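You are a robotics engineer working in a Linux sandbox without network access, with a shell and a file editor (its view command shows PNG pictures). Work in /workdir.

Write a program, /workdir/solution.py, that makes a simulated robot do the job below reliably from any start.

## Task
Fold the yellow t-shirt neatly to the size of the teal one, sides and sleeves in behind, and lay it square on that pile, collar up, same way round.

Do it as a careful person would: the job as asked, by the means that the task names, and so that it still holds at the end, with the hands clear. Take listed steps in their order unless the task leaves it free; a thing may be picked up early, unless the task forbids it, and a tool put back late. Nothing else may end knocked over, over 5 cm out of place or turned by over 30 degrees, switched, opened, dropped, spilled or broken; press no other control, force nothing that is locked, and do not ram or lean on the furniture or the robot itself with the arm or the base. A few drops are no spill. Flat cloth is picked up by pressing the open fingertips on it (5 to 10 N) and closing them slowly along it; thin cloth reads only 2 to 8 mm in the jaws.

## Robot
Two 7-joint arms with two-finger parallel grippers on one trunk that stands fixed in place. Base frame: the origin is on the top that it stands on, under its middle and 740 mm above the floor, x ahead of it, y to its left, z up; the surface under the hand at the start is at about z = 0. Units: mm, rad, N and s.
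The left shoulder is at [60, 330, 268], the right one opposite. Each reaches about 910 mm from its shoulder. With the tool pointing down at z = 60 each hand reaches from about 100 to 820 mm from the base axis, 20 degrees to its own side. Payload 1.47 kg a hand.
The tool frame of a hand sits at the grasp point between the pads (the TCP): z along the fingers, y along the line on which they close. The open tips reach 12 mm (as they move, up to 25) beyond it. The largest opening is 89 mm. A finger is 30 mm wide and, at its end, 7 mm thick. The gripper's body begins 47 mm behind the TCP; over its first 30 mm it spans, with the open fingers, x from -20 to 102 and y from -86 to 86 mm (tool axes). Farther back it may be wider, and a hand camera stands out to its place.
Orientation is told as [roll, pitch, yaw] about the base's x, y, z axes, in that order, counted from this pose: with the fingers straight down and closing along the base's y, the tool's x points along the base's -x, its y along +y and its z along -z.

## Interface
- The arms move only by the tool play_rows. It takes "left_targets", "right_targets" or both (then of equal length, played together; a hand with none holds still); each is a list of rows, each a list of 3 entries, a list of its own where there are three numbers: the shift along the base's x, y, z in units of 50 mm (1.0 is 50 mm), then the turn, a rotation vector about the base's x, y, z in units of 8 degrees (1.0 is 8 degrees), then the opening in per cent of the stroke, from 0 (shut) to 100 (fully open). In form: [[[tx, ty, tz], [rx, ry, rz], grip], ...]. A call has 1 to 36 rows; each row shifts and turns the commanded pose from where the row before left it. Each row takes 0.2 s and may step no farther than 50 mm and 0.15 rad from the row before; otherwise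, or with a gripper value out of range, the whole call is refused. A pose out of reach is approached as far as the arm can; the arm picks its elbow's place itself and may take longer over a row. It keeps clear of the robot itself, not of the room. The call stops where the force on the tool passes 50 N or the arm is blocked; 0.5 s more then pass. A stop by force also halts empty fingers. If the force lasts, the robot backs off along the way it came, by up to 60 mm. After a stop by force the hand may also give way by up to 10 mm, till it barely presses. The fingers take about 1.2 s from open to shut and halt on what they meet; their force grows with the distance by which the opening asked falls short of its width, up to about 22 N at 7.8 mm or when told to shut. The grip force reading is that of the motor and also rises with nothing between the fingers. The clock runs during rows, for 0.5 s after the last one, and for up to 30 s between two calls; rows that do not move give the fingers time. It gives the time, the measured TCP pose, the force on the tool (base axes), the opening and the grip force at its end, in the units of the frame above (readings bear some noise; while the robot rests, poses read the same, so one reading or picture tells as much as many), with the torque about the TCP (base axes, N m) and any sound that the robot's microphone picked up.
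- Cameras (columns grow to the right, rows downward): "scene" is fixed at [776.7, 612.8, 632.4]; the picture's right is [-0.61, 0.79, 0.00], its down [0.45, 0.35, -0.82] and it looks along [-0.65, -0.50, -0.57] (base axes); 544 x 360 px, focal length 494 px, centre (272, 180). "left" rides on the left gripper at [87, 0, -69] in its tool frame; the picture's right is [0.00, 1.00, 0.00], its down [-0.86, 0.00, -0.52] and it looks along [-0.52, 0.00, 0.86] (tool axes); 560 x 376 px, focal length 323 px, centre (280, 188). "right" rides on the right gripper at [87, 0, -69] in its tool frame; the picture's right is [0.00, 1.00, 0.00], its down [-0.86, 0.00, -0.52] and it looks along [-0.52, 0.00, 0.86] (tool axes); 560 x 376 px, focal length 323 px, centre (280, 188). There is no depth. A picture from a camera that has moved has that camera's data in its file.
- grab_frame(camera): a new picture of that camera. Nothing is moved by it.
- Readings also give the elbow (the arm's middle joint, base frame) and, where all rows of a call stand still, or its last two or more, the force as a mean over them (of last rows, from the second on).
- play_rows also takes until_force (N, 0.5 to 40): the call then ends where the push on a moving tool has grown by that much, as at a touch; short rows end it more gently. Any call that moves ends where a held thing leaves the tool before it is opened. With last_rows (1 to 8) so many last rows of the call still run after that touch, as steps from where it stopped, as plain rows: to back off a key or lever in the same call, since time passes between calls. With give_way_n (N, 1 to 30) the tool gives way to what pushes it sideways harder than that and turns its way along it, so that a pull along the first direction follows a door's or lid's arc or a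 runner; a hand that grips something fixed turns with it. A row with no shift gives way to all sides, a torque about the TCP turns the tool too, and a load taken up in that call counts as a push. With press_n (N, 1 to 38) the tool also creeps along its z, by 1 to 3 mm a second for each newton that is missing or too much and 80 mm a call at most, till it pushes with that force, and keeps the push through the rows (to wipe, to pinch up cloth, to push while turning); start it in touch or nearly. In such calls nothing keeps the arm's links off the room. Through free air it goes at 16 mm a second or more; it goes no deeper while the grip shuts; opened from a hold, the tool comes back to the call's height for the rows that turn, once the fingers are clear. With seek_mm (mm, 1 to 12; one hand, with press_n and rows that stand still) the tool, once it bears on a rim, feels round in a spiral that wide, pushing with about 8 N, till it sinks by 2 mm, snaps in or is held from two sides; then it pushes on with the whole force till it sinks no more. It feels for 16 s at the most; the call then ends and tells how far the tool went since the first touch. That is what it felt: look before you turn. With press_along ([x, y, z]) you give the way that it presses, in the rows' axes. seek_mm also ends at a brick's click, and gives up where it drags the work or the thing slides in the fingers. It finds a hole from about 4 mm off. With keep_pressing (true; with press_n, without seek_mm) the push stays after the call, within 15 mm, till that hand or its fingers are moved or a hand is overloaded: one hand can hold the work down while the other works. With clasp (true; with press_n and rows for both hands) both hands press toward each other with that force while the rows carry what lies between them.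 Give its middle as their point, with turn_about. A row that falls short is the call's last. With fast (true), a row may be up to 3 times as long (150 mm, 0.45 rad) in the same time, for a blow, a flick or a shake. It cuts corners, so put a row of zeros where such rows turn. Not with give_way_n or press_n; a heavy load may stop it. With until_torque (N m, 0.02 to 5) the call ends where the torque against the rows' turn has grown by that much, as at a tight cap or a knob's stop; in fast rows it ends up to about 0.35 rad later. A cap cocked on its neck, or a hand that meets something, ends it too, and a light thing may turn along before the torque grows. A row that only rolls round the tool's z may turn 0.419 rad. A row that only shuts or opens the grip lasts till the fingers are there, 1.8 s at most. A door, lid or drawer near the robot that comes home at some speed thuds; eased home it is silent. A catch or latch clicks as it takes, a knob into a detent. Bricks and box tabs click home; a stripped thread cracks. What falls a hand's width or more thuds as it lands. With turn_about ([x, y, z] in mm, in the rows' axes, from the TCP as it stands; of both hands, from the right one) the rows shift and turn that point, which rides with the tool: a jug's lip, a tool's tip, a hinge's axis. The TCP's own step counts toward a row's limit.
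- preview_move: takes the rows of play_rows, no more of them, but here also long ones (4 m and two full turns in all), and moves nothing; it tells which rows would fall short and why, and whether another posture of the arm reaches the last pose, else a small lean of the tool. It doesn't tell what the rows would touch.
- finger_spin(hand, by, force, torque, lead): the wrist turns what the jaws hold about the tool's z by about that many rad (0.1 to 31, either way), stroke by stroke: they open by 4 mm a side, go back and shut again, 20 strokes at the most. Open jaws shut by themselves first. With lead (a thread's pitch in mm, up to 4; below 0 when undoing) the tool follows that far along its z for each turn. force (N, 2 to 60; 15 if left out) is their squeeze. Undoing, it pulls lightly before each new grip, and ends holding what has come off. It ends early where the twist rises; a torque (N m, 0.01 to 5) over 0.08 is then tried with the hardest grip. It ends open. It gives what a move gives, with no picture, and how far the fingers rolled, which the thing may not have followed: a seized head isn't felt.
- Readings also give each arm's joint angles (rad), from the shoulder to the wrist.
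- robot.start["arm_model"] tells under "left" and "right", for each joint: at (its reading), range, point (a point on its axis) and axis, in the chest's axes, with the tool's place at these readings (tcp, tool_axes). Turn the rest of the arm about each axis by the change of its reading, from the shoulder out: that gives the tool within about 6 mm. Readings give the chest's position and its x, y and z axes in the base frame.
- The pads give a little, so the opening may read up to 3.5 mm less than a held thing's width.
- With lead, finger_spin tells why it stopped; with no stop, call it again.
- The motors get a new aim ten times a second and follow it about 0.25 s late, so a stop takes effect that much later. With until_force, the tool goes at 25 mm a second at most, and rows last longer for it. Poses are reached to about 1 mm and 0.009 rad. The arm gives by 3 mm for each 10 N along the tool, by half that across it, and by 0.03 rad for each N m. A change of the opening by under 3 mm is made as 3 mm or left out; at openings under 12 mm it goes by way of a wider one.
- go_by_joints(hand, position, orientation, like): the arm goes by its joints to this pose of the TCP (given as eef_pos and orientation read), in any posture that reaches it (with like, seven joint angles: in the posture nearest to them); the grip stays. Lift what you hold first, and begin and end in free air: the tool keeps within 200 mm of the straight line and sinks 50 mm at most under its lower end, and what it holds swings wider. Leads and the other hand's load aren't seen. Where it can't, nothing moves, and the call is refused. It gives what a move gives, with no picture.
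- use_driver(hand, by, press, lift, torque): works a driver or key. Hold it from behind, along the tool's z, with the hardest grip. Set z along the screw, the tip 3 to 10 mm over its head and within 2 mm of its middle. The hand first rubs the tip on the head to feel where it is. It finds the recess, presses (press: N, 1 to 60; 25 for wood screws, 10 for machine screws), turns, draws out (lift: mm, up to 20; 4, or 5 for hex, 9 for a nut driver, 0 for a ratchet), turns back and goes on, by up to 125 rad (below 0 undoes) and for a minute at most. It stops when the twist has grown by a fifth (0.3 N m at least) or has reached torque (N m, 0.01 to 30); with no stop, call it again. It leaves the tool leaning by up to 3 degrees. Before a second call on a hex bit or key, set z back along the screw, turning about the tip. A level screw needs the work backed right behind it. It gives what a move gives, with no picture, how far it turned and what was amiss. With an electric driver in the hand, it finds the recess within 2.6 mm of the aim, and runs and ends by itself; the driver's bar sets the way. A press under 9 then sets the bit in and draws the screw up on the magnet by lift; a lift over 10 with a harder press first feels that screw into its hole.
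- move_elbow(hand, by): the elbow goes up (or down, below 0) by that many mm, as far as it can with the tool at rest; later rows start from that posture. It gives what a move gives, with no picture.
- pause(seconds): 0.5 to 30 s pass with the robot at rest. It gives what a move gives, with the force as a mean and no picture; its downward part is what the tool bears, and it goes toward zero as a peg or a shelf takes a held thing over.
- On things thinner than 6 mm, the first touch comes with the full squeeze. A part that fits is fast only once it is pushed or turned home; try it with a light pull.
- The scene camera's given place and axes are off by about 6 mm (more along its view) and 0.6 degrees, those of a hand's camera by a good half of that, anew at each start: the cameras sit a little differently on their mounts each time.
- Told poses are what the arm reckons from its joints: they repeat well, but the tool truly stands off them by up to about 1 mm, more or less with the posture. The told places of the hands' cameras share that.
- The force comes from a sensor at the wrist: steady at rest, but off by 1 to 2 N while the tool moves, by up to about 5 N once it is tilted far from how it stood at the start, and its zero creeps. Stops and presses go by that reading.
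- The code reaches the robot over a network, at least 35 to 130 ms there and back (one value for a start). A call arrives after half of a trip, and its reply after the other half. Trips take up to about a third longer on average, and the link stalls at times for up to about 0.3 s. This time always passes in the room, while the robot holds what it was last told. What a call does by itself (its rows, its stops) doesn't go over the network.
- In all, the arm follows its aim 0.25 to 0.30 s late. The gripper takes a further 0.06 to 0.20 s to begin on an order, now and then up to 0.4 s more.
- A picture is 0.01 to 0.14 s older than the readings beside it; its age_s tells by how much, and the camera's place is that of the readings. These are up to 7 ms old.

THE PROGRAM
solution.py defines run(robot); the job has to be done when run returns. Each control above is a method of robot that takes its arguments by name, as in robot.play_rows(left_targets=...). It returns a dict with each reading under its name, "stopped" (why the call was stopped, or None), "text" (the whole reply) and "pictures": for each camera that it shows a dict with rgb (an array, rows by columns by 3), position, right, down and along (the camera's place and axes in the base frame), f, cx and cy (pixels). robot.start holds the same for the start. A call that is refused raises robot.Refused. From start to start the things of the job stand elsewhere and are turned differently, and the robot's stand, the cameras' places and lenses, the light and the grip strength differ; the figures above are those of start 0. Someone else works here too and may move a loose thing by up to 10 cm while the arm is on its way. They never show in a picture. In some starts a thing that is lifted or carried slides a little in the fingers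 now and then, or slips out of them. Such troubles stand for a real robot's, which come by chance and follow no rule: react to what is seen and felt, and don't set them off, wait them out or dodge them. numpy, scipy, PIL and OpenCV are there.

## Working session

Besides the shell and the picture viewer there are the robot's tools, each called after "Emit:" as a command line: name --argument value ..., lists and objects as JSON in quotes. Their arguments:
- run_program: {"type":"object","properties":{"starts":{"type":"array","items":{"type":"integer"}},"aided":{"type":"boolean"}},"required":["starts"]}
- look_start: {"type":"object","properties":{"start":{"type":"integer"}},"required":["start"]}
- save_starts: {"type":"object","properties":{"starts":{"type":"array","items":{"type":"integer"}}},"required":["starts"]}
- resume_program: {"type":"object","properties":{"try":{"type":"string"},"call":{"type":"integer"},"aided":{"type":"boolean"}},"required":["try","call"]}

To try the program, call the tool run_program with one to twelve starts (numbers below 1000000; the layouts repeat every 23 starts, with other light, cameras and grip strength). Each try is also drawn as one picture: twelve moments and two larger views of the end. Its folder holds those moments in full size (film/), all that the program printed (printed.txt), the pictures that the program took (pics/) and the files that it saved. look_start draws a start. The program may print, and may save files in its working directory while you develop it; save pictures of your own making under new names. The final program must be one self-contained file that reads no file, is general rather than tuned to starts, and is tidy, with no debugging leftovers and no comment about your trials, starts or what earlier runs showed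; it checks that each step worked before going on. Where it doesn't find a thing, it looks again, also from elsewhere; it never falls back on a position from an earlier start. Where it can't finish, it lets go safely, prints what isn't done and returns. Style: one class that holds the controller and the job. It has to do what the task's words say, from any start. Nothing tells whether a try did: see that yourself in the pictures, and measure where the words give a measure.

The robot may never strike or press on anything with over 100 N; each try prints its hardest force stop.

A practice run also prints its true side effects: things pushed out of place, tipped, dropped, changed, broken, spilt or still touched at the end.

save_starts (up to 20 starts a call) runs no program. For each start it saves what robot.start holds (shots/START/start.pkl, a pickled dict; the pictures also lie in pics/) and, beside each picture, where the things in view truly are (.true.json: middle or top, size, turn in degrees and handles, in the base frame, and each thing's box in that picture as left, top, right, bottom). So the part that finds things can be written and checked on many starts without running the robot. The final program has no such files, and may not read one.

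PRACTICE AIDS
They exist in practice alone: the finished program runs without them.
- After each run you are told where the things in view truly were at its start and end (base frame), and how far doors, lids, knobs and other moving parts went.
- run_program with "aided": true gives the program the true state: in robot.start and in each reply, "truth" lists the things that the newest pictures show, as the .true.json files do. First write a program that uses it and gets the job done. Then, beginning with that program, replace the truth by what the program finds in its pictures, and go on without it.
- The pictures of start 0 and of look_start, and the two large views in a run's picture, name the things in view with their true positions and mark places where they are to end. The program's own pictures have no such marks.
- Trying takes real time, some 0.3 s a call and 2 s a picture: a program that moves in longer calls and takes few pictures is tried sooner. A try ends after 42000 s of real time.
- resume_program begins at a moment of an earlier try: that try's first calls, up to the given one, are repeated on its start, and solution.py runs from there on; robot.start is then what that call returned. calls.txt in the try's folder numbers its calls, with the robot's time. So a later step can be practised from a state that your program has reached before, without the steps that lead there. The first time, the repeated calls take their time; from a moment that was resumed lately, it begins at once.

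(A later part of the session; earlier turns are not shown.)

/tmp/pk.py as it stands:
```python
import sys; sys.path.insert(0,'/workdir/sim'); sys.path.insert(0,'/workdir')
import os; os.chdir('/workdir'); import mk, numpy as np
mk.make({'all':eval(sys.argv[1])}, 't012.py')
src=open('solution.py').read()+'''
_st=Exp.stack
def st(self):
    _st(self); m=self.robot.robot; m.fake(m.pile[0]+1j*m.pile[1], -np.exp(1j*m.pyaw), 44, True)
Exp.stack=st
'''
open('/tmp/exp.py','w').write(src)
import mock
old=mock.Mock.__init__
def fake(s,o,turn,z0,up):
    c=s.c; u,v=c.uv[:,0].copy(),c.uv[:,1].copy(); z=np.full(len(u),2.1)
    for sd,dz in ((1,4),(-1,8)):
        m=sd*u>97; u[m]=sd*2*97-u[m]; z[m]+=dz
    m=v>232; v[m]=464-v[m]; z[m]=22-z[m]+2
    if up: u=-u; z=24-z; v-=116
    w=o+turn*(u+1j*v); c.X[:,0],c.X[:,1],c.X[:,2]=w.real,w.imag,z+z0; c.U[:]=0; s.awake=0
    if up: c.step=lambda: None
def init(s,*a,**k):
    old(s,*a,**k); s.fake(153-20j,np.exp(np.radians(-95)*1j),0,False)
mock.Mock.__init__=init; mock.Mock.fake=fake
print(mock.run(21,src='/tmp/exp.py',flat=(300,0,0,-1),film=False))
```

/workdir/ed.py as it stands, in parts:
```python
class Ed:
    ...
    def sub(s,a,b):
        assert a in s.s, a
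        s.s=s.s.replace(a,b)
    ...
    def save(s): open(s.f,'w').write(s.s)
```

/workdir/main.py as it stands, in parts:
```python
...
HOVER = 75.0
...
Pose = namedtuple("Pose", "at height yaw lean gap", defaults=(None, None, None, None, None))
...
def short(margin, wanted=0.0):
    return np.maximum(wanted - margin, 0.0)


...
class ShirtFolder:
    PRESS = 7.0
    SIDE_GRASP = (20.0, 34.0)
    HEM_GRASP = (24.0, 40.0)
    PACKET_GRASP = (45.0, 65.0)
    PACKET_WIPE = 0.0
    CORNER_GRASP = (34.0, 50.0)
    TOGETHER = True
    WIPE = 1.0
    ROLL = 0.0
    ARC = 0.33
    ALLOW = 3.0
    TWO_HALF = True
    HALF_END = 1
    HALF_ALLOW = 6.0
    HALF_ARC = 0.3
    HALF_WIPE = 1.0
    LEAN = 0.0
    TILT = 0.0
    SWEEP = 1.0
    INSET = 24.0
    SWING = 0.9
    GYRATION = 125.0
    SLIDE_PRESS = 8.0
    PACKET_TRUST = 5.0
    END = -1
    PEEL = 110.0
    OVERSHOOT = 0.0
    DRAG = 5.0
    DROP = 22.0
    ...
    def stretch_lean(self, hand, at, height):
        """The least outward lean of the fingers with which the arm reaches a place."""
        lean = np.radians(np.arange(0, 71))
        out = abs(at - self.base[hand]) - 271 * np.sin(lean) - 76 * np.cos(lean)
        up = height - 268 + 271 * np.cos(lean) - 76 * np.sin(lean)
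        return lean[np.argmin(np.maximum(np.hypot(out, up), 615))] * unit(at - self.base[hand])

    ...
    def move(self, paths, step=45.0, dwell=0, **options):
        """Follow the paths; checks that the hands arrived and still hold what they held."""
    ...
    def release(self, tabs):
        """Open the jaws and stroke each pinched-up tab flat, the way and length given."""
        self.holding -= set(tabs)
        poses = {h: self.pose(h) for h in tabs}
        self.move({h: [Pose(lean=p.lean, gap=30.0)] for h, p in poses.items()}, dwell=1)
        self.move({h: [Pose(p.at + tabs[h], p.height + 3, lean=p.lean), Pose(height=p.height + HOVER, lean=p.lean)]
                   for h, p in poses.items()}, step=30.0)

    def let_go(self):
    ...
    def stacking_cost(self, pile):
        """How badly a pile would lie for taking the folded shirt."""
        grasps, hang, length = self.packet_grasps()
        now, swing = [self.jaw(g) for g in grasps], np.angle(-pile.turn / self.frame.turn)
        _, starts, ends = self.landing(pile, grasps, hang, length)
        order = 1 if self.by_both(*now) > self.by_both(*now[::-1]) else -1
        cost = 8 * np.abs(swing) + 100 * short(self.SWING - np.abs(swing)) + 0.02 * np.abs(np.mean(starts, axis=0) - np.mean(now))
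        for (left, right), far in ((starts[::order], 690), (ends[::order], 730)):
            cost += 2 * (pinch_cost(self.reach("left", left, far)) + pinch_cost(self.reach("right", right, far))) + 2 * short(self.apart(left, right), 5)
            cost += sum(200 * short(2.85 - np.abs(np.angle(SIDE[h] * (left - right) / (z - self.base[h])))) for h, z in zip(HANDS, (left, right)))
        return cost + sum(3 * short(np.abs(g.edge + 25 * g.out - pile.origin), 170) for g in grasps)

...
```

```bash
cd /workdir && cat sim/mock.py
```

```text
"""Dev-only stand-in for the robot: kinematics, crude contacts, single-layer cloth, simple pictures."""
import pickle, json, os, sys, time, numpy as np, cv2
from scipy.spatial.transform import Rotation as Rot
import cloth as CL
DOWN = np.diag([-1., 1, -1]); HANDS = ('left', 'right')
# table angle, front, left; heap; pile x, y, yaw
LAY = [(0,594,826,306,346,184,638,84),(0,542,466,243,-49,367,271,97),(0,726,1236,199,34,312,-186,-68),(0,726,1236,225,75,304,-201,-64),
 (0,922,430,464,-140,765,-205,2),(-45,534,670,268,-6,575,128,61),(0,490,980,196,563,232,785,108),(-45,438,662,217,-10,394,234,17),
 (-45,490,714,318,-33,569,172,24),(-45,546,670,307,-45,475,235,47),(-45,538,962,514,243,758,391,48),(0,586,980,298,454,393,777,86),
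 (-45,488,616,210,34,384,165,49),(-45,538,966,498,171,775,325,28),(0,690,865,407,448,443,637,72),(-45,490,962,483,151,652,505,50),
 (-45,538,874,521,102,675,235,50),(-45,490,718,250,57,493,236,48),(0,742,474,494,-40,511,227,103),(0,738,482,467,-49,349,222,83),
 (0,738,470,456,-63,392,281,68),(-45,542,670,310,-70,458,259,56),(0,494,518,221,-8,277,266,90)]
def tipz(w): return np.interp(w, [0, 22, 44, 62, 89], [24.1, 24.7, 23.3, 20, 12])
def cross(a, b): return np.array([a[1]*b[2]-a[2]*b[1], a[2]*b[0]-a[0]*b[2], a[0]*b[1]-a[1]*b[0]])
def rv(w): return cv2.Rodrigues(np.asarray(w, float))[0]
def lg(R): return cv2.Rodrigues(R)[0].ravel()
class Arm:
    def __init__(s, m):
        s.q0 = np.array(m['at']); s.lim = np.array(m['range']); s.pt = np.array(m['point']) + [0, 0, 268]; s.ax = np.array(m['axis'])
        s.tcp = np.array(m['tcp']) + [0, 0, 268]; s.R0 = rv(lg(np.array(m['tool_axes']).T @ DOWN)) @ DOWN
    def fk(s, q):
        R, t, P, A = np.eye(3), np.zeros(3), [], []
        for k in range(7):
            P.append(R @ s.pt[k] + t); A.append(R @ s.ax[k]); r = rv(s.ax[k] * (q[k] - s.q0[k]))
            t = t + R @ (s.pt[k] - r @ s.pt[k]); R = R @ r
        return R @ s.tcp + t, R @ s.R0, np.array(P), np.array(A)
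    def ik(s, q, p, R):
        for it in range(25):
            x, Rx, P, A = s.fk(q); e = np.r_[(p - x) / 300, lg(R @ Rx.T)]
            if it and np.linalg.norm(e) < 1e-3: break
            J = np.vstack([np.cross(A, x - P).T / 300, A.T]); Ji = J.T @ np.linalg.inv(J @ J.T + 1e-3 * np.eye(6))
            z = np.zeros(7); z[2] = -q[2] * .3 if it < 3 else 0
            d = Ji @ e + z - Ji @ (J @ z); q = np.clip(q + d / max(1, abs(d).max() / .25), s.lim[:, 0], s.lim[:, 1])
        return q, np.linalg.norm(e[:3]) * 300, np.linalg.norm(e[3:])
    def balls(s, q, w):
        x, R, P, A = s.fk(q); out = []
        for a, b, r, n in ((P[0] * [1, 1, 0], P[0], 58, 5), (P[0], P[3], 55, 6), (P[3], P[5], 48, 8), (P[5], P[6], 48, 3), (P[6], x - R[:, 2] * 95, 46, 4)):
            out += [(*p, r) for p in np.linspace(a, b, n)]
        out += [(*(x + R @ o), r) for o, r in (((87, 0, -69), 24), ((0, w / 2 + 18, -45), 22), ((0, -w / 2 - 18, -45), 22), ((0, w / 2, 0), 14), ((0, -w / 2, 0), 14))]
        return np.array(out)
MAST = np.array([(0, 0, 20, 48), (20, 0, 75, 36)] + [(0 - .12 * (z - 100), 0, z, 22) for z in range(110, 700, 35)], float)
def gap(a, b): return (np.linalg.norm(a[:, None, :3] - b[None, :, :3], axis=2) - a[:, None, 3] - b[None, :, 3]).min()
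BOXV = np.array([(x, y, z) for x in (-1, 1) for y in (-1, 1) for z in (-1, 1)], float)
BOXT = np.array([(0,1,3),(0,3,2),(4,6,7),(4,7,5),(0,4,5),(0,5,1),(2,3,7),(2,7,6),(0,2,6),(0,6,4),(1,5,7),(1,7,3)])
WOOD = cv2.GaussianBlur(np.random.default_rng(0).normal(0, .22, (1000, 2000)).astype(np.float32), (0, 0), 40, sigmaY=1.5) * 2
class Mock:
    class Refused(Exception): pass
    def __init__(s, start, out, slips=0.0, flat=None, c=None):
        s.rng = np.random.default_rng(start); s.out = out; s.slips = slips; lay = LAY[start % 23]
        st = pickle.load(open(f'/workdir/shots/{start % 23}/start.pkl', 'rb')); s.model = st['arm_model']
        s.arm = {h: Arm(s.model[h]) for h in HANDS}; s.q = {h: np.array(st[h + '_joint angles']) for h in HANDS}
        s.p, s.R = {}, {}
        for h in HANDS: s.p[h], s.R[h] = s.arm[h].fk(s.q[h])[:2]
        s.aim = {h: (s.p[h].copy(), s.R[h].copy()) for h in HANDS}
        s.w = {h: 89. for h in HANDS}; s.g = {h: 100. for h in HANDS}; s.held = {h: None for h in HANDS}; s.stuck = {h: None for h in HANDS}
        s.force = {h: np.zeros(3) for h in HANDS}; s.floor = {h: None for h in HANDS}
        s.scene = {k: v for k, v in st['pictures']['scene'].items() if k != 'rgb'}
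        a = np.radians(lay[0]); s.tu, s.tv = np.array([np.cos(a), np.sin(a)]), np.array([-np.sin(a), np.cos(a)])
        s.th = (825, 410) if start % 23 == 4 else (410, 825); s.tc = s.tu * (lay[1] - s.th[0]) + s.tv * (lay[2] - s.th[1])
        s.pile = np.array(lay[5:7], float); s.pyaw = np.radians(lay[7]); s.pu = np.array([np.cos(s.pyaw), np.sin(s.pyaw)]); s.pv = np.array([s.pu[1], -s.pu[0]])
        s.c = c = CL.Cloth(c=c or s.rng.uniform(17, 23))
        c.O = np.array([[*s.tc, *s.tu, *s.th, -20, 20, 3, .45], [*s.pile, *s.pu, 94, 114, 11, 31, 9, .7], [0, 0, 1, 0, 45, 45, 0, 265, 44, .3],
                        [60, 330, 1, 0, 58, 58, 0, 265, 57, .3], [60, -330, 1, 0, 58, 58, 0, 265, 57, .3], [0, 0, 1, 0, 4000, 4000, -790, 50, 3, .5]], float)
        s.touch = {}; s.gyr = s.rng.uniform(90, 150); s.puck = None; s.home = (s.pile.copy(), s.pyaw); s.t = 0.; s.awake = 1.; s.active = 0.; s.calls = 0; s.film = []; s.warn = []; s.previews = 0
        s.err = {k: (rv(s.rng.normal(0, .005, 3)), s.rng.normal(0, 2.5, 3), s.rng.uniform(.85, 1.1) * s.rng.uniform(.95, 1.05, 3)) for k in (*HANDS, 'scene')}
        if flat is None: s.heap(np.array(lay[3:5], float))
        else:
            x, y, a, face = flat; a = np.radians(a); v = np.array([np.cos(a), np.sin(a)]); u = np.array([v[1], -v[0]]) * face
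            c.X[:, :2] = [x, y] + np.outer(c.uv[:, 0], u) + np.outer(c.uv[:, 1] - 218, v); c.X[:, 2] = 2.1
        s.start = s.reply(None); s.start['arm_model'] = s.model
    def heap(s, at):
        c = s.c; f = f'/tmp/heap{s.rng.integers(40)}.npy'; turn = s.rng.uniform(0, 6.28)
        if not os.path.exists(f):
            r = np.random.default_rng(int(f[9:-4])); O = c.O; c.O = np.array([[0, 0, 1, 0, 3000, 3000, -50, 50, 3, .5]], float)
            c.X[:, :2] = c.uv; c.X[:, 2] = 2
            for rep in range(2):
                k = r.integers(c.n); c.W[k] = 0; x0 = c.X[k].copy(); d = r.normal(0, 30, 2)
                for j in range(260): c.G[k] = x0 + [*(d * np.sin(j / 14)), np.interp(j, [0, 110, 140, 260], [0, 540, 540, 70]), 0]; c.step()
                c.W[k] = 1
                for j in range(40): c.step()
            np.save(f, c.X); c.O = O
        X = np.load(f); X[:, :2] -= (X[:, :2].min(0) + X[:, :2].max(0)) / 2
        for k in range(300):
            Y = X.copy(); Y[:, :3] = X[:, :3] @ rv([0, 0, turn + k]).T; Y[:, :2] += at + s.rng.normal(0, k / 2, 2); P = Y[:, :2]
            on = (abs((P - s.pile) @ s.pu) < 97) & (abs((P - s.pile) @ s.pv) < 117)
            if not on.any() and min(np.linalg.norm(P - o, axis=1).min() for o in ((0, 0), (60, 330), (60, -330))) > 66: break
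        c.X[:] = Y; c.U[:] = 0
        for j in range(25): c.step()
    def surface(s, p):
        d = p[:2] - s.pile
        if abs(d @ s.pu) < 97 and abs(d @ s.pv) < 117: return 42.
        d = p[:2] - s.tc
        return 0. if abs(d @ s.tu) < s.th[0] and abs(d @ s.tv) < s.th[1] else -740.
    def tips(s, h):
        w = s.w[h] / 2 + 3.5
        return [s.p[h] + s.R[h] @ [0, k * w, tipz(s.w[h])] for k in (-1, 1)]
    def under(s, h, tip):
        y = s.R[h][:2, 1] / (np.linalg.norm(s.R[h][:2, 1]) + 1e-9); d = s.c.X[:, :2] - tip[:2]
        return np.nonzero((abs(d @ y) < 6.5) & (abs(d @ [-y[1], y[0]]) < 17) & (s.c.X[:, 2] < tip[2] + 45) & (s.c.X[:, 2] > tip[2] - 45))[0]
    def depth(s, h):
        T = s.tips(h); lean = 15 * abs(s.R[h][2, 0])
        if min(t[2] for t in T) > 85: return [-50, -50]
        return [s.surface(t) + (len(s.under(h, t)) / 3.5 * 1.5 if s.held[h] is None else 3) - t[2] + lean for t in T]
    def tick(s, kw):
        c = s.c; s.t += .02; c.W[:] = 1; c.A[:, :3] = (0, 0, -9810); stop = None
        for h in HANDS:
            p, R = s.aim[h]; s.p[h] = s.p[h] + (p - s.p[h]) * .22; s.R[h] = rv(lg(R @ s.R[h].T) * .22) @ s.R[h]
            want = s.g[h] * .89; w0 = s.w[h]; s.w[h] += np.clip(want - w0, -1.48, 1.48)
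            D = s.depth(h); dep = max(D); s.force[h] = np.array([0, 0, max(dep, 0) * 3.3])
            if kw.get('press_n') and h in kw['hands']:
                dz = np.clip((dep * 3.3 - kw['press_n']) * .04, -.35, .6); s.aim[h][0][2] += dz; s.p[h][2] += dz
            if s.force[h][2] > 50: stop = f'the force on the {h} tool passed 50 N'
            L = (c.X[:, :3] - s.p[h]) @ s.R[h]; tz = tipz(s.w[h])
            if s.held[h] is not None:
                ids, loc, hw = s.held[h]; s.w[h] = max(s.w[h], hw)
                if s.w[h] > hw + 5: s.held[h] = None
                elif s.slips and s.p[h][2] > 80 and s.rng.random() < s.slips * .02:
                    s.held[h] = None; s.w[h] = 0; stop = f'the held thing left the {h} tool'; s.warn.append(f'{s.t:.0f} slip')
                else: c.W[ids] = 0; c.G[ids, :3] = s.p[h] + loc @ s.R[h].T + [0, 0, max(dep, 0)]; s.awake = 1.
                continue
            T = s.tips(h)
            if dep > .3 and want > 80 and kw.get('press_n') and all(s.surface(t) > 40 for t in T):
                if s.puck is not None:
                    p0, R0 = s.puck; a = lg(s.R[h] @ R0.T)[2] * .95; M = np.array([[np.cos(a), -np.sin(a)], [np.sin(a), np.cos(a)]]); p1 = p0[:2] + (s.p[h][:2] - p0[:2]) * .97
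                    on = c.X[:, 2].mean() > 35 and np.linalg.norm(c.X[:, :2].mean(0) - s.pile) < 100
                    if on: c.X[:, :2] = (c.X[:, :2] - p0[:2]) @ M.T + p1
                    s.pile = M @ (s.pile - p0[:2]) + p1; s.pyaw += a; s.pu = M @ s.pu; s.pv = M @ s.pv; c.O[1, :4] = [*s.pile, *s.pu]
                    d = c.X[:, :2] - s.pile
                    if not on and ((abs(d @ s.pu) < 92) & (abs(d @ s.pv) < 112)).any() and 'bump' not in s.warn: s.warn.append('bump'); s.awake = 1.
                    if s.surface(s.pile + 400 * 0) > 0 and not (abs((s.pile - s.tc) @ s.tu) < s.th[0] - 50 and abs((s.pile - s.tc) @ s.tv) < s.th[1] - 50) and 'edge' not in s.warn: s.warn.append('edge')
                s.puck = (s.p[h].copy(), s.R[h].copy()); continue
            if h in kw.get('hands', []): s.puck = None
            if want > 80 and min(t[2] for t in T) < 22 and s.shove(h, T): continue
            if dep > .3:
                if s.stuck[h] is None:
                    s.stuck[h] = [(i, c.X[i, :3] - t * [1, 1, 0]) for t in T for i in [s.under(h, t)]]
                for (i, off), t, d in zip(s.stuck[h], T, D):
                    if d > -3 and len(i):
                        z0 = s.surface(t) + 2; off[:, 2] -= np.minimum((off[:, 2] - z0).clip(0) * .05, 1) * (off[:, 2].max() - z0 > len(i) / 3.5 * 4)
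                        c.W[i] = 0; c.G[i, :3] = t * [1, 1, 0] + off; s.awake = 1.
            else: s.stuck[h] = None
            if s.w[h] < w0 or (want < 2 and s.w[h] > 0):
                jaw = (abs(L[:, 0]) < 17) & (abs(L[:, 1]) < w0 / 2 + 2) & (L[:, 2] > -30) & (L[:, 2] < tz + 10) & (c.W > 0)
                if s.w[h] < 6 and dep > 0: jaw |= (c.W == 0) & (np.linalg.norm(L - [0, 0, tz], axis=1) < 20)
                if jaw.any():
                    s.awake = 1.; c.A[jaw, 2] = 90000 if dep > -2 else -9810; lim = max(s.w[h] / 2, 2)
                    c.X[jaw, :3] += np.outer(L[jaw, 1].clip(-lim, lim) - L[jaw, 1], s.R[h][:, 1])
                    hw = 5 + min(jaw.sum(), 40) * .35
                    if s.w[h] < hw:
                        ids = np.nonzero(jaw | ((c.W == 0) & (np.linalg.norm(L - [0, 0, tz], axis=1) < 24)))[0]
                        s.held[h] = (ids, (c.X[ids, :3] - s.p[h] - [0, 0, max(dep, 0)]) @ s.R[h], hw); s.stuck[h] = None; s.w[h] = hw
        if all(s.held[h] is not None for h in HANDS):
            a, b = s.held['left'][0], s.held['right'][0]
            over = (np.linalg.norm(c.X[a][:, None] - c.X[b], axis=2) - np.linalg.norm(c.uv[a][:, None] - c.uv[b], axis=2)).max()
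            d = s.p['left'] - s.p['right']; d /= np.linalg.norm(d); F = max(over + 8, 0) * .35
            s.force['left'] -= d * F; s.force['right'] += d * F
            if over > 45: s.held['left'] = None; s.w['left'] = 0; stop = 'the held thing left the left tool'; s.warn.append(f'{s.t:.0f} torn out')
        if s.awake > 0:
            c.step(); s.active += .02; s.awake = .6 if abs(c.U).max() > 60 and s.awake < .6 else s.awake - .02
            if s.awake <= 0: c.U[:] = 0
        if s.awake > 0 and round(s.t / .02) % 40 == 0 and s.out: s.snap()
        return stop
    def shove(s, h, T):
        c = s.c; hit = False; old = (s.pile.copy(), s.pyaw); on = c.X[:, 2].mean() > 35 and np.linalg.norm(c.X[:, :2].mean(0) - s.pile) < 100
        for it in range(4):
            for n, t in enumerate(T):
                z = complex(*(t[:2] - s.pile)) / np.exp(1j * s.pyaw); a, b = 94 + 11 - abs(z.real), 114 + 11 - abs(z.imag)
                if min(a, b) <= 0: s.touch.pop((h, n), None); continue
                nrm = np.sign(z.real) if a < b else 1j * np.sign(z.imag); z0 = s.touch.setdefault((h, n), z + nrm * min(a, b)); d = (z - z0) / -nrm
                d = complex(min(a, b), np.clip(d.imag, -min(a, b), min(a, b))) * -nrm; w = (np.conj(z) * d).imag / (s.gyr ** 2 + abs(z) ** 2); v = (d - 1j * w * z) * np.exp(1j * s.pyaw)
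                s.pile = s.pile + [v.real, v.imag]; s.pyaw += w; hit = True; s.touch[h, n] = complex(*(t[:2] - s.pile)) / np.exp(1j * s.pyaw)
        if hit:
            a = s.pyaw - old[1]; M = np.array([[np.cos(a), -np.sin(a)], [np.sin(a), np.cos(a)]]); s.pu = M @ s.pu; s.pv = M @ s.pv; c.O[1, :4] = [*s.pile, *s.pu]
            if on: c.X[:, :2] = (c.X[:, :2] - old[0]) @ M.T + s.pile
            if not (abs((s.pile - s.tc) @ s.tu) < s.th[0] - 50 and abs((s.pile - s.tc) @ s.tv) < s.th[1] - 50) and 'edge' not in s.warn: s.warn.append('edge')
        return hit
    def check(s, rows, kw, long=False):
        json.dumps([rows, kw]); n = {len(v) for v in rows.values()}
        if len(n) != 1 or not 1 <= min(n) <= 36: raise s.Refused('rows')
        k = 3 if kw.get('fast') else 1
        for h, v in rows.items():
            for d, w, g in v:
                if not 0 <= g <= 100 or not np.isfinite(d + w).all(): raise s.Refused('grip')
                if not long and (np.linalg.norm(d) > k + 1e-9 or np.linalg.norm(w) * 8 > k * 8.59): raise s.Refused('row too long')
        if long and max(sum(np.linalg.norm(r[0]) for r in v) for v in rows.values()) > 80: raise s.Refused('over 4 m')
        return min(n)
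    def trouble(s, q, miss):
        for h in HANDS:
            if h in miss and (miss[h][0] > 3 or miss[h][1] > .03): return f'{h}: stretched or joint at its end {np.round(q[h], 2).tolist()} short by {miss[h][0]:.0f} mm'
        B = {h: s.arm[h].balls(q[h], s.w[h]) for h in HANDS}
        if gap(B['left'], B['right']) < 12: return 'the arm would meet the other arm'
        for h in HANDS:
            if gap(B[h][5:], MAST) < 12: return f"{h}: the arm would meet the robot's body"
            if gap(B[h][-10:], B[h][:5]) < 12: return f"{h}: the arm would meet its own base"
    def preview_move(s, left_targets=None, right_targets=None):
        rows = {h: v for h, v in zip(HANDS, (left_targets, right_targets)) if v is not None}; n = s.check(rows, {}, True); s.previews += 1
        q = dict(s.q); aim = {h: (s.p[h], s.R[h]) for h in HANDS}; s.t += .1
        for k in range(n):
            m = int(max(max(np.linalg.norm(v[k][0]) / 1.5, np.linalg.norm(v[k][1]) / 3) for v in rows.values())) + 1
            for j in range(m):
                miss = {}
                for h, v in rows.items():
                    aim[h] = (aim[h][0] + np.array(v[k][0]) * 50 / m, rv(np.radians(v[k][1]) * 8 / m) @ aim[h][1]); q[h], *miss[h] = s.arm[h].ik(q[h], *aim[h])
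                t = s.trouble(q, miss)
                if t: return dict(text=f'would fall short: row {k + 1} ({t})', stopped=None)
        return dict(text='every row is in reach', stopped=None)
    def play_rows(s, left_targets=None, right_targets=None, **kw):
        rows = {h: v for h, v in zip(HANDS, (left_targets, right_targets)) if v is not None}; n = s.check(rows, kw); kw['hands'] = list(rows); stop = None
        f0 = {h: s.force[h].copy() for h in HANDS}
        for k in range(n):
            q, miss, goal = dict(s.q), {}, {}
            for h, v in rows.items():
                goal[h] = (np.array(v[k][0]) * 50., np.radians(v[k][1]) * 8)
                q[h], *miss[h] = s.arm[h].ik(q[h], s.aim[h][0] + goal[h][0], rv(goal[h][1]) @ s.aim[h][1])
            t = s.trouble(q, miss)
            if t: s.warn.append(f'{s.t:.0f} {t} {np.round(s.p["left"])} {np.round(s.p["right"])}'); stop = 'blocked: ' + t; break
            s.q = q; m = 10; far = max(np.linalg.norm(g[0]) for g in goal.values())
            if kw.get('until_force'): m = max(10, int(far / .5))
            if far == 0 and not any(g[1].any() for g in goal.values()):
                m = max(10, int(max(abs(v[k][2] - s.g[h]) * .89 for h, v in rows.items()) / 1.48))
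            for h, v in rows.items(): s.g[h] = v[k][2]
            for j in range(m):
                for h in rows: s.aim[h] = (s.aim[h][0] + goal[h][0] / m, rv(goal[h][1] / m) @ s.aim[h][1])
                stop = s.tick(kw)
                if kw.get('until_force') and not stop:
                    for h in rows:
                        if goal[h][0].any() and np.linalg.norm(s.force[h] - f0[h]) > kw['until_force']:
                            stop = f'stopped in row {k + 1} ({h} hand): the force on the tool changed by as much as asked'
                if stop: break
            if stop:
                if '50 N' in stop: s.warn.append(f'{s.t:.0f} {stop}')
                for h in rows: s.aim[h] = (s.p[h] + [0, 0, 15 * ('50 N' in stop)], s.R[h])
                break
        for j in range(25): s.tick(kw)
        return s.reply(stop)
    def move_elbow(s, hand, by): return s.pause(.5)
    def pause(s, seconds):
        for j in range(int(seconds / .02)): s.tick({})
        return s.reply(None)
    def reply(s, stop):
        s.calls += 1; r = dict(stopped=stop, text=stop or '', time=round(s.t, 1), pictures={})
        for h in HANDS:
            r[h + '_eef_pos'] = np.round(s.p[h], 1).tolist(); r[h + '_orientation'] = np.round(Rot.from_matrix(s.R[h] @ DOWN).as_euler('xyz'), 3).tolist()
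            r[h + '_contact_force'] = np.round(s.force[h], 1).tolist(); r[h + '_gripper_width'] = round(float(s.w[h] * (.7 if s.held[h] else 1)), 1)
            r[h + '_grasp_force'] = 20. if s.g[h] < 3 else 0.; r[h + '_joint angles'] = np.round(s.q[h], 3).tolist()
        return r
    def render(s, cam, size, skip=None):
        w, hh = size; u, v = np.meshgrid(np.arange(w) + .5, np.arange(hh) + .5)
        d = (cam['along'] + ((u - cam['cx']) / cam['f'])[..., None] * cam['right'] + ((v - cam['cy']) / cam['f'])[..., None] * cam['down']).astype(np.float32)
        dz = np.minimum(d[..., 2], -1e-3); Z = -cam['position'][2] / dz; P = cam['position'][:2] + d[..., :2] * Z[..., None] - s.tc
        a, b = P @ s.tu, P @ s.tv; on = (abs(a) < s.th[0]) & (abs(b) < s.th[1])
        im = np.where(on[..., None], np.float32([205, 158, 100]) * (1 + WOOD[(a + 500).astype(int) % 1000, (b + 1000).astype(int) % 2000])[..., None], np.float32([140, 105, 58])); Z = np.where(on, Z, 1e8)
        V, T, C = [], [], []
        def box(c, R, half, col): T.append(BOXT + 8 * len(V)); V.append(c + (BOXV * half) @ R.T); C.extend([np.array(col) * k for k in np.repeat([.8, .85, .7, .75, .9, 1], 2)])
        def rod(a, b, r, col):
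            z = (b - a) / np.linalg.norm(b - a); x = cross(z, np.array([.01, 1, .02])); x /= np.linalg.norm(x)
            for q in np.linspace(a, b, 7)[1::2]: box(q, np.c_[x, cross(z, x), z], (r, r, np.linalg.norm(b - a) / 6), col)
        Rp = np.array([[*s.pu, 0], [*s.pv, 0], [0, 0, 1]]).T
        box(np.r_[s.pile + s.pv * 8, 10], Rp, (94, 108, 10), (200, 195, 180)); box(np.r_[s.pile + s.pv * 10, 31], Rp, (94, 104, 10.9), (35, 115, 100)); box(np.r_[s.pile - s.pv * 100, 31], Rp, (52, 14, 10.9), (35, 115, 100))
        rod(np.array([0, 0, 0.]), np.array([0, 0, 90.]), 42, (60, 60, 65)); rod(np.array([10, 0, 90.]), np.array([-50, 0, 700.]), 16, (70, 70, 85))
        for h in HANDS:
            x, R, Pj, A = s.arm[h].fk(s.q[h]); x, R = s.p[h], s.R[h]
            for a_, b_, r in ((Pj[0] * [1, 1, 0], Pj[0], 48), (Pj[0], Pj[3], 42), (Pj[3], Pj[5], 36), (Pj[5], Pj[6], 36)) + (() if h == skip else ((Pj[6], x - R[:, 2] * 60, 38),)): skip == 'arms' or rod(a_, b_, r, (225, 215, 195))
            for k in (-1, 1) * int(skip != 'arms' or x[2] < s.c.X[:, 2].max() + 120): box(x + R @ [0, k * (s.w[h] / 2 + 4), tipz(s.w[h]) - 32], R, (15, 4, 32), (25, 23, 22))
            if h != skip != 'arms': box(x + R @ [87, 0, -75], R, (14, 18, 14), (25, 23, 22))
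        Zb, ID, _ = CL.draw(cam, np.vstack(V), np.vstack(T), size); m = Zb < Z; im[m] = np.array(C)[ID[m]]; Z = np.minimum(Z, Zb)
        m &= (ID == 22) | (ID == 23); Q = cam['position'][:2] + d[m][:, :2] * Zb[m][:, None] - s.pile
        im[m] = CL.TEX[2, (Q @ s.pv + 114).astype(int).clip(0, 449), (Q @ s.pu + 260).astype(int).clip(0, 519)]
        Zc, m, col = CL.shade(s.c, cam, size); k = Zc[m] < Z[m]; m[m] = k; im[m] = col[k]
        return im
    def grab_frame(s, camera):
        s.t += .1
        if camera == 'scene': cam = dict(s.scene); size = (544, 360)
        else:
            R = s.R[camera]; size = (560, 376)
            cam = dict(position=s.p[camera] + R @ [87, 0, -69], right=R[:, 1].copy(), down=R @ [-.857, 0, -.515], along=R @ [-.515, 0, .857], f=323., cx=280., cy=188.)
        E, t, gain = s.err[camera]; true = dict(cam, position=cam['position'] + t, **{k: E @ cam[k] for k in ('right', 'down', 'along')})
        im = cv2.GaussianBlur(s.render(true, size, camera), (0, 0), .7) * gain + s.rng.normal(0, 2, (size[1], size[0], 3))
        cam['rgb'] = im.clip(0, 255).astype(np.uint8); r = s.reply(None); r['pictures'] = {camera: cam}
        cv2.imwrite(f'pic{s.t:05.0f}{camera[0]}.jpg', cam['rgb'][..., ::-1])
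        return r
    def snap(s):
        al = np.array([-.62, 0, -.785]); m = s.c.X[:, :3].mean(0) * [.5, .7, 0] + [170, 0, 90]
        cam = dict(position=m - al * 1300, along=al, right=np.array([0, 1., 0]), down=cross(al, np.array([0, 1., 0])), f=390., cx=130., cy=100.)
        im = s.render(cam, (260, 200)).clip(0, 255).astype(np.uint8); cv2.putText(im, f'{s.t:.0f}', (2, 12), 0, .45, (255, 255, 255), 1); s.film.append(im)
    def verdict(s):
        c = s.c; d = c.X[:, :2] - s.pile; u, v = d @ s.pu, d @ s.pv; k = c.at(0, 10); sun = c.at(0, 140)
        near = np.linalg.norm(c.X[:, :2] - c.X[sun, :2], axis=1) < 10
        cam = dict(position=np.r_[s.pile, 5000.], right=np.r_[s.pu, 0], down=np.r_[s.pv, 0], along=np.array([0, 0, -1.]), f=4950., cx=200, cy=200)
        Z, m, col = CL.shade(c, cam, (400, 400)); red = int(((col[:, 0] > 2 * col[:, 1])).sum())
        e = np.array([u.min() + 94, u.max() - 94, v.min() + 114, v.max() - 114])
        ok = abs(e).max() < 25 and abs(e[1] - e[0]) < 25 and abs(e[3] - e[2]) < 25 and red > 1200 and abs(u[k]) < 25 and v[k] < -75 and m.sum() > .82 * np.ptp(u) * np.ptp(v)
        off = [round(np.linalg.norm(s.pile - s.home[0])), round(np.degrees(np.angle(np.exp(1j * (s.pyaw - s.home[1])))))]
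        return bool(ok and off[0] < 50 and abs(off[1]) < 30), dict(off=off, edges=e.round().tolist(), neck=[round(u[k]), round(v[k] + 114)], top=round(c.X[:, 2].max()), red=red, fill=round(float(m.sum() / np.ptp(u) / np.ptp(v)), 2))
def run(start, src='/workdir/dev.py', film=True, env={}, **kw):
    out = f'/tmp/mock/start{start}'; os.makedirs(out, exist_ok=True); os.chdir(out); os.system('rm -f *.png *.txt *.npz *.jpg')
    t0 = time.time(); m = Mock(start, out if film else None, **kw); g = dict(__name__='solution')
    import contextlib, traceback
    with open('printed.txt', 'w') as f, contextlib.redirect_stdout(f):
        try:
            exec(compile(open(src).read(), src, 'exec'), g); g.update(env); g['run'](m)
        except BaseException: traceback.print_exc(file=f); m.warn.append('CRASH ' + traceback.format_exc()[-400:])
    m.snap(); F = m.film
    for i in range(0, len(F), 49):
        G = F[i:i + 49]; G += [F[0] * 0] * (-len(G) % 7)
        cv2.imwrite(f'film{i // 49}.png', np.vstack([np.hstack(G[j:j + 7]) for j in range(0, len(G), 7)])[..., ::-1])
    ok, v = m.verdict(); last = open('printed.txt').read().strip().split('\n')[-1][:90]
    return f'{start} L{start % 23} {"OK  " if ok else "FAIL"} t={m.t:.0f} act={m.active:.0f} prev={m.previews} wall={time.time() - t0:.0f} {v} | {last} | {m.warn[:3]}'
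def _one(a): return run(a[0], **a[1])
if __name__ == '__main__':
    from multiprocessing import Pool
    cv2.setNumThreads(1); kw = eval('dict(' + (sys.argv[2] if len(sys.argv) > 2 else '') + ')')
    with Pool(2) as p:
        for line in p.imap_unordered(_one, [(s, kw) for s in eval(sys.argv[1])]): print(line, flush=True)
```

```bash
cd /workdir && cat ed.py && python3 - <<'E'
from ed import Ed
e=Ed('main.py')
e.sub('''        self.move({h: [Pose(p.at + tabs[h], p.height + 3, lean=p.lean), Pose(height=p.height + HOVER, lean=p.lean)]
                   for h, p in poses.items()}, step=30.0)
''','''        self.move({h: [Pose(p.at + tabs[h], p.height + rise, lean=max(p.lean, self.stretch_lean(h, p.at + tabs[h], p.height + rise), key=abs))
                       for rise in (3, HOVER)] for h, p in poses.items()}, step=30.0)
''')
e.sub("((starts[::order], 690), (ends[::order], 730))","((starts[::order], 680), (ends[::order], 690))")
e.sub("cost = 8 * np.abs(swing) + 100 * short(self.SWING - np.abs(swing))","cost = 3 * np.abs(swing) + 100 * short(self.SWING - np.abs(swing))")
e.sub("SWING = 0.9","SWING = 1.5")
e.sub("PACKET_GRASP = (45.0, 65.0)","PACKET_GRASP = (55.0, 70.0)")
e.sub("TILT = 0.0","TILT = 0.12")
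e.save()
E
time python3 /tmp/pk.py "dict(PACKET_WIPE=.8,OVERSHOOT=-8)"; cut -c1-200 /tmp/mock/start21/log.txt | grep -v '^  #' | tail -50
```

```text
class Ed:
    def __init__(s, f='/workdir/main.py'): s.f=f; s.s=open(f).read()
    def sub(s,a,b):
        assert a in s.s, a
        s.s=s.s.replace(a,b)
    def block(s,a,b,new):
        i=s.s.index(a); j=s.s.index(b,i); s.s=s.s[:i]+new+s.s[j:]
    def save(s): open(s.f,'w').write(s.s)
21 L21 FAIL t=65 act=13 prev=11 wall=14 {'off': [50, -139], 'edges': [-3.0, 3.0, -2.0, 0.0], 'neck': [0, 8], 'top': 66, 'red': 0, 'fill': 0.93} | EXC TypeError("'NoneType' object is not subscriptable") | []
variant PACKET_WIPE 0.8
variant OVERSHOOT -8
  pile (464+265j) yaw 56 size (199+244j) edges [(-45, 542.0), (45, 670.0)]
NOTE 1 fold misfit=12.46 at (153-11j) -5
  legs (464+265j)/56 -> (460+200j)/-90 cost 20 via left (460+200j)/-90 0.0s
  legs (464+265j)/56 -> (560+20j)/-80 cost 29 via left (500+160j)/50 0.0s
  legs (464+265j)/56 -> (540+100j)/-80 cost 28 via left (500+200j)/50 0.0s
  legs (464+265j)/56 -> (560+60j)/-100 cost 30 via left (540+120j)/50 0.0s
  legs (464+265j)/56 -> (460+200j)/-90 cost 20 via left (460+200j)/-90 0.0s
  pile (469+215j) yaw -83 size (199+244j) edges [(-45, 542.0), (45, 670.0)]
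  sight left (184+59j) (-6-4j)
  sight right (171-86j) (-12-14j)
NOTE 2 pile low=[-0.42, 3.33] high=[-0.14, -3.1] at (469+215j) -173
Traceback (most recent call last):
  File "/tmp/exp.py", line 1500, in run
    job.run()
    ~~~~~~~^^
  File "/tmp/exp.py", line 1485, in run
    self.seat = found[0].motion_to(self.pile)
                ~~~~~^^^
TypeError: 'NoneType' object is not subscriptable

real	0m14.397s
user	0m14.288s
sys	0m0.252s
```

```bash
cd /workdir && sed -i 's/c=s.c; u,v=c.uv\[:,0\].copy()/c=s.c; u,v=-c.uv[:,0].copy()/' /tmp/pk.py && cp /tmp/pk.py pk.py && time python3 pk.py "dict(PACKET_WIPE=.8,OVERSHOOT=-8)"; cut -c1-200 /tmp/mock/start21/log.txt | grep -v '^  #' | tail -40
```

```text
21 L21 FAIL t=83 act=13 prev=46 wall=17 {'off': [405, -98], 'edges': [-3.0, 3.0, -2.0, 0.0], 'neck': [0, 8], 'top': 66, 'red': 1793, 'fill': 0.93} | EXC Hitch('the pile does not go where it should') | []
variant PACKET_WIPE 0.8
variant OVERSHOOT -8
  pile (464+265j) yaw 56 size (199+244j) edges [(-45, 542.0), (45, 670.0)]
NOTE 1 fold misfit=12.36 at (153-12j) -5
  legs (464+265j)/56 -> (460+200j)/-90 cost 20 via left (460+200j)/-90 0.1s
  legs (464+265j)/56 -> (560+20j)/-80 cost 29 via left (500+160j)/50 0.1s
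  legs (464+265j)/56 -> (540+100j)/-80 cost 28 via left (500+200j)/50 0.1s
  legs (464+265j)/56 -> (560+60j)/-100 cost 30 via left (540+120j)/50 0.1s
  legs (464+265j)/56 -> (460+200j)/-90 cost 20 via left (460+200j)/-90 0.1s
  pile (469+215j) yaw -83 size (199+244j) edges [(-45, 542.0), (45, 670.0)]
  sight left (183+58j) (-6-4j)
  sight right (171-87j) (-12-14j)
NOTE 2 pile low=[-0.62, 3.49] high=[-0.59, -3.09] at (469+215j) -173
seat (np.complex128(0.8115645312229023-0.05622851115177985j), np.float64(0.004180555377800711)) (197.2565155029297+235.24952697753906j)
  legs (469+215j)/-83 -> (464+265j)/56 cost 40 via left (220-40j)/10 0.1s
  pile (180-25j) yaw -42 size (199+244j) edges [(-45, 542.0), (45, 670.0)]
  legs (180-25j)/-42 -> (464+265j)/56 cost 50 via right (380+360j)/30 0.1s
  legs (180-25j)/-42 -> (464+265j)/56 cost 50 via right (380+360j)/30 0.1s
  legs (180-25j)/-42 -> (464+265j)/56 cost 50 via right (380+360j)/30 0.1s
  legs (180-25j)/-42 -> (464+265j)/56 cost 50 via right (380+360j)/30 0.1s
  legs (180-25j)/-42 -> (464+265j)/56 cost 50 via right (380+360j)/30 0.1s
  legs (180-25j)/-42 -> (464+265j)/56 cost 50 via right (380+360j)/30 0.1s
  legs (180-25j)/-42 -> (464+265j)/56 cost 50 via right (380+360j)/30 0.1s
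Traceback (most recent call last):
  File "/tmp/exp.py", line 1500, in run
    job.run()
    ~~~~~~~^^
  File "/tmp/exp.py", line 1487, in run
    self.move_pile(self.home, self.at_home)
    ~~~~~~~~~~~~~~^^^^^^^^^^^^^^^^^^^^^^^^^
  File "/tmp/exp.py", line 1116, in move_pile
    raise Hitch("the pile does not go where it should")
solution.Hitch: the pile does not go where it should

real	0m17.792s
user	0m17.655s
sys	0m0.274s
```

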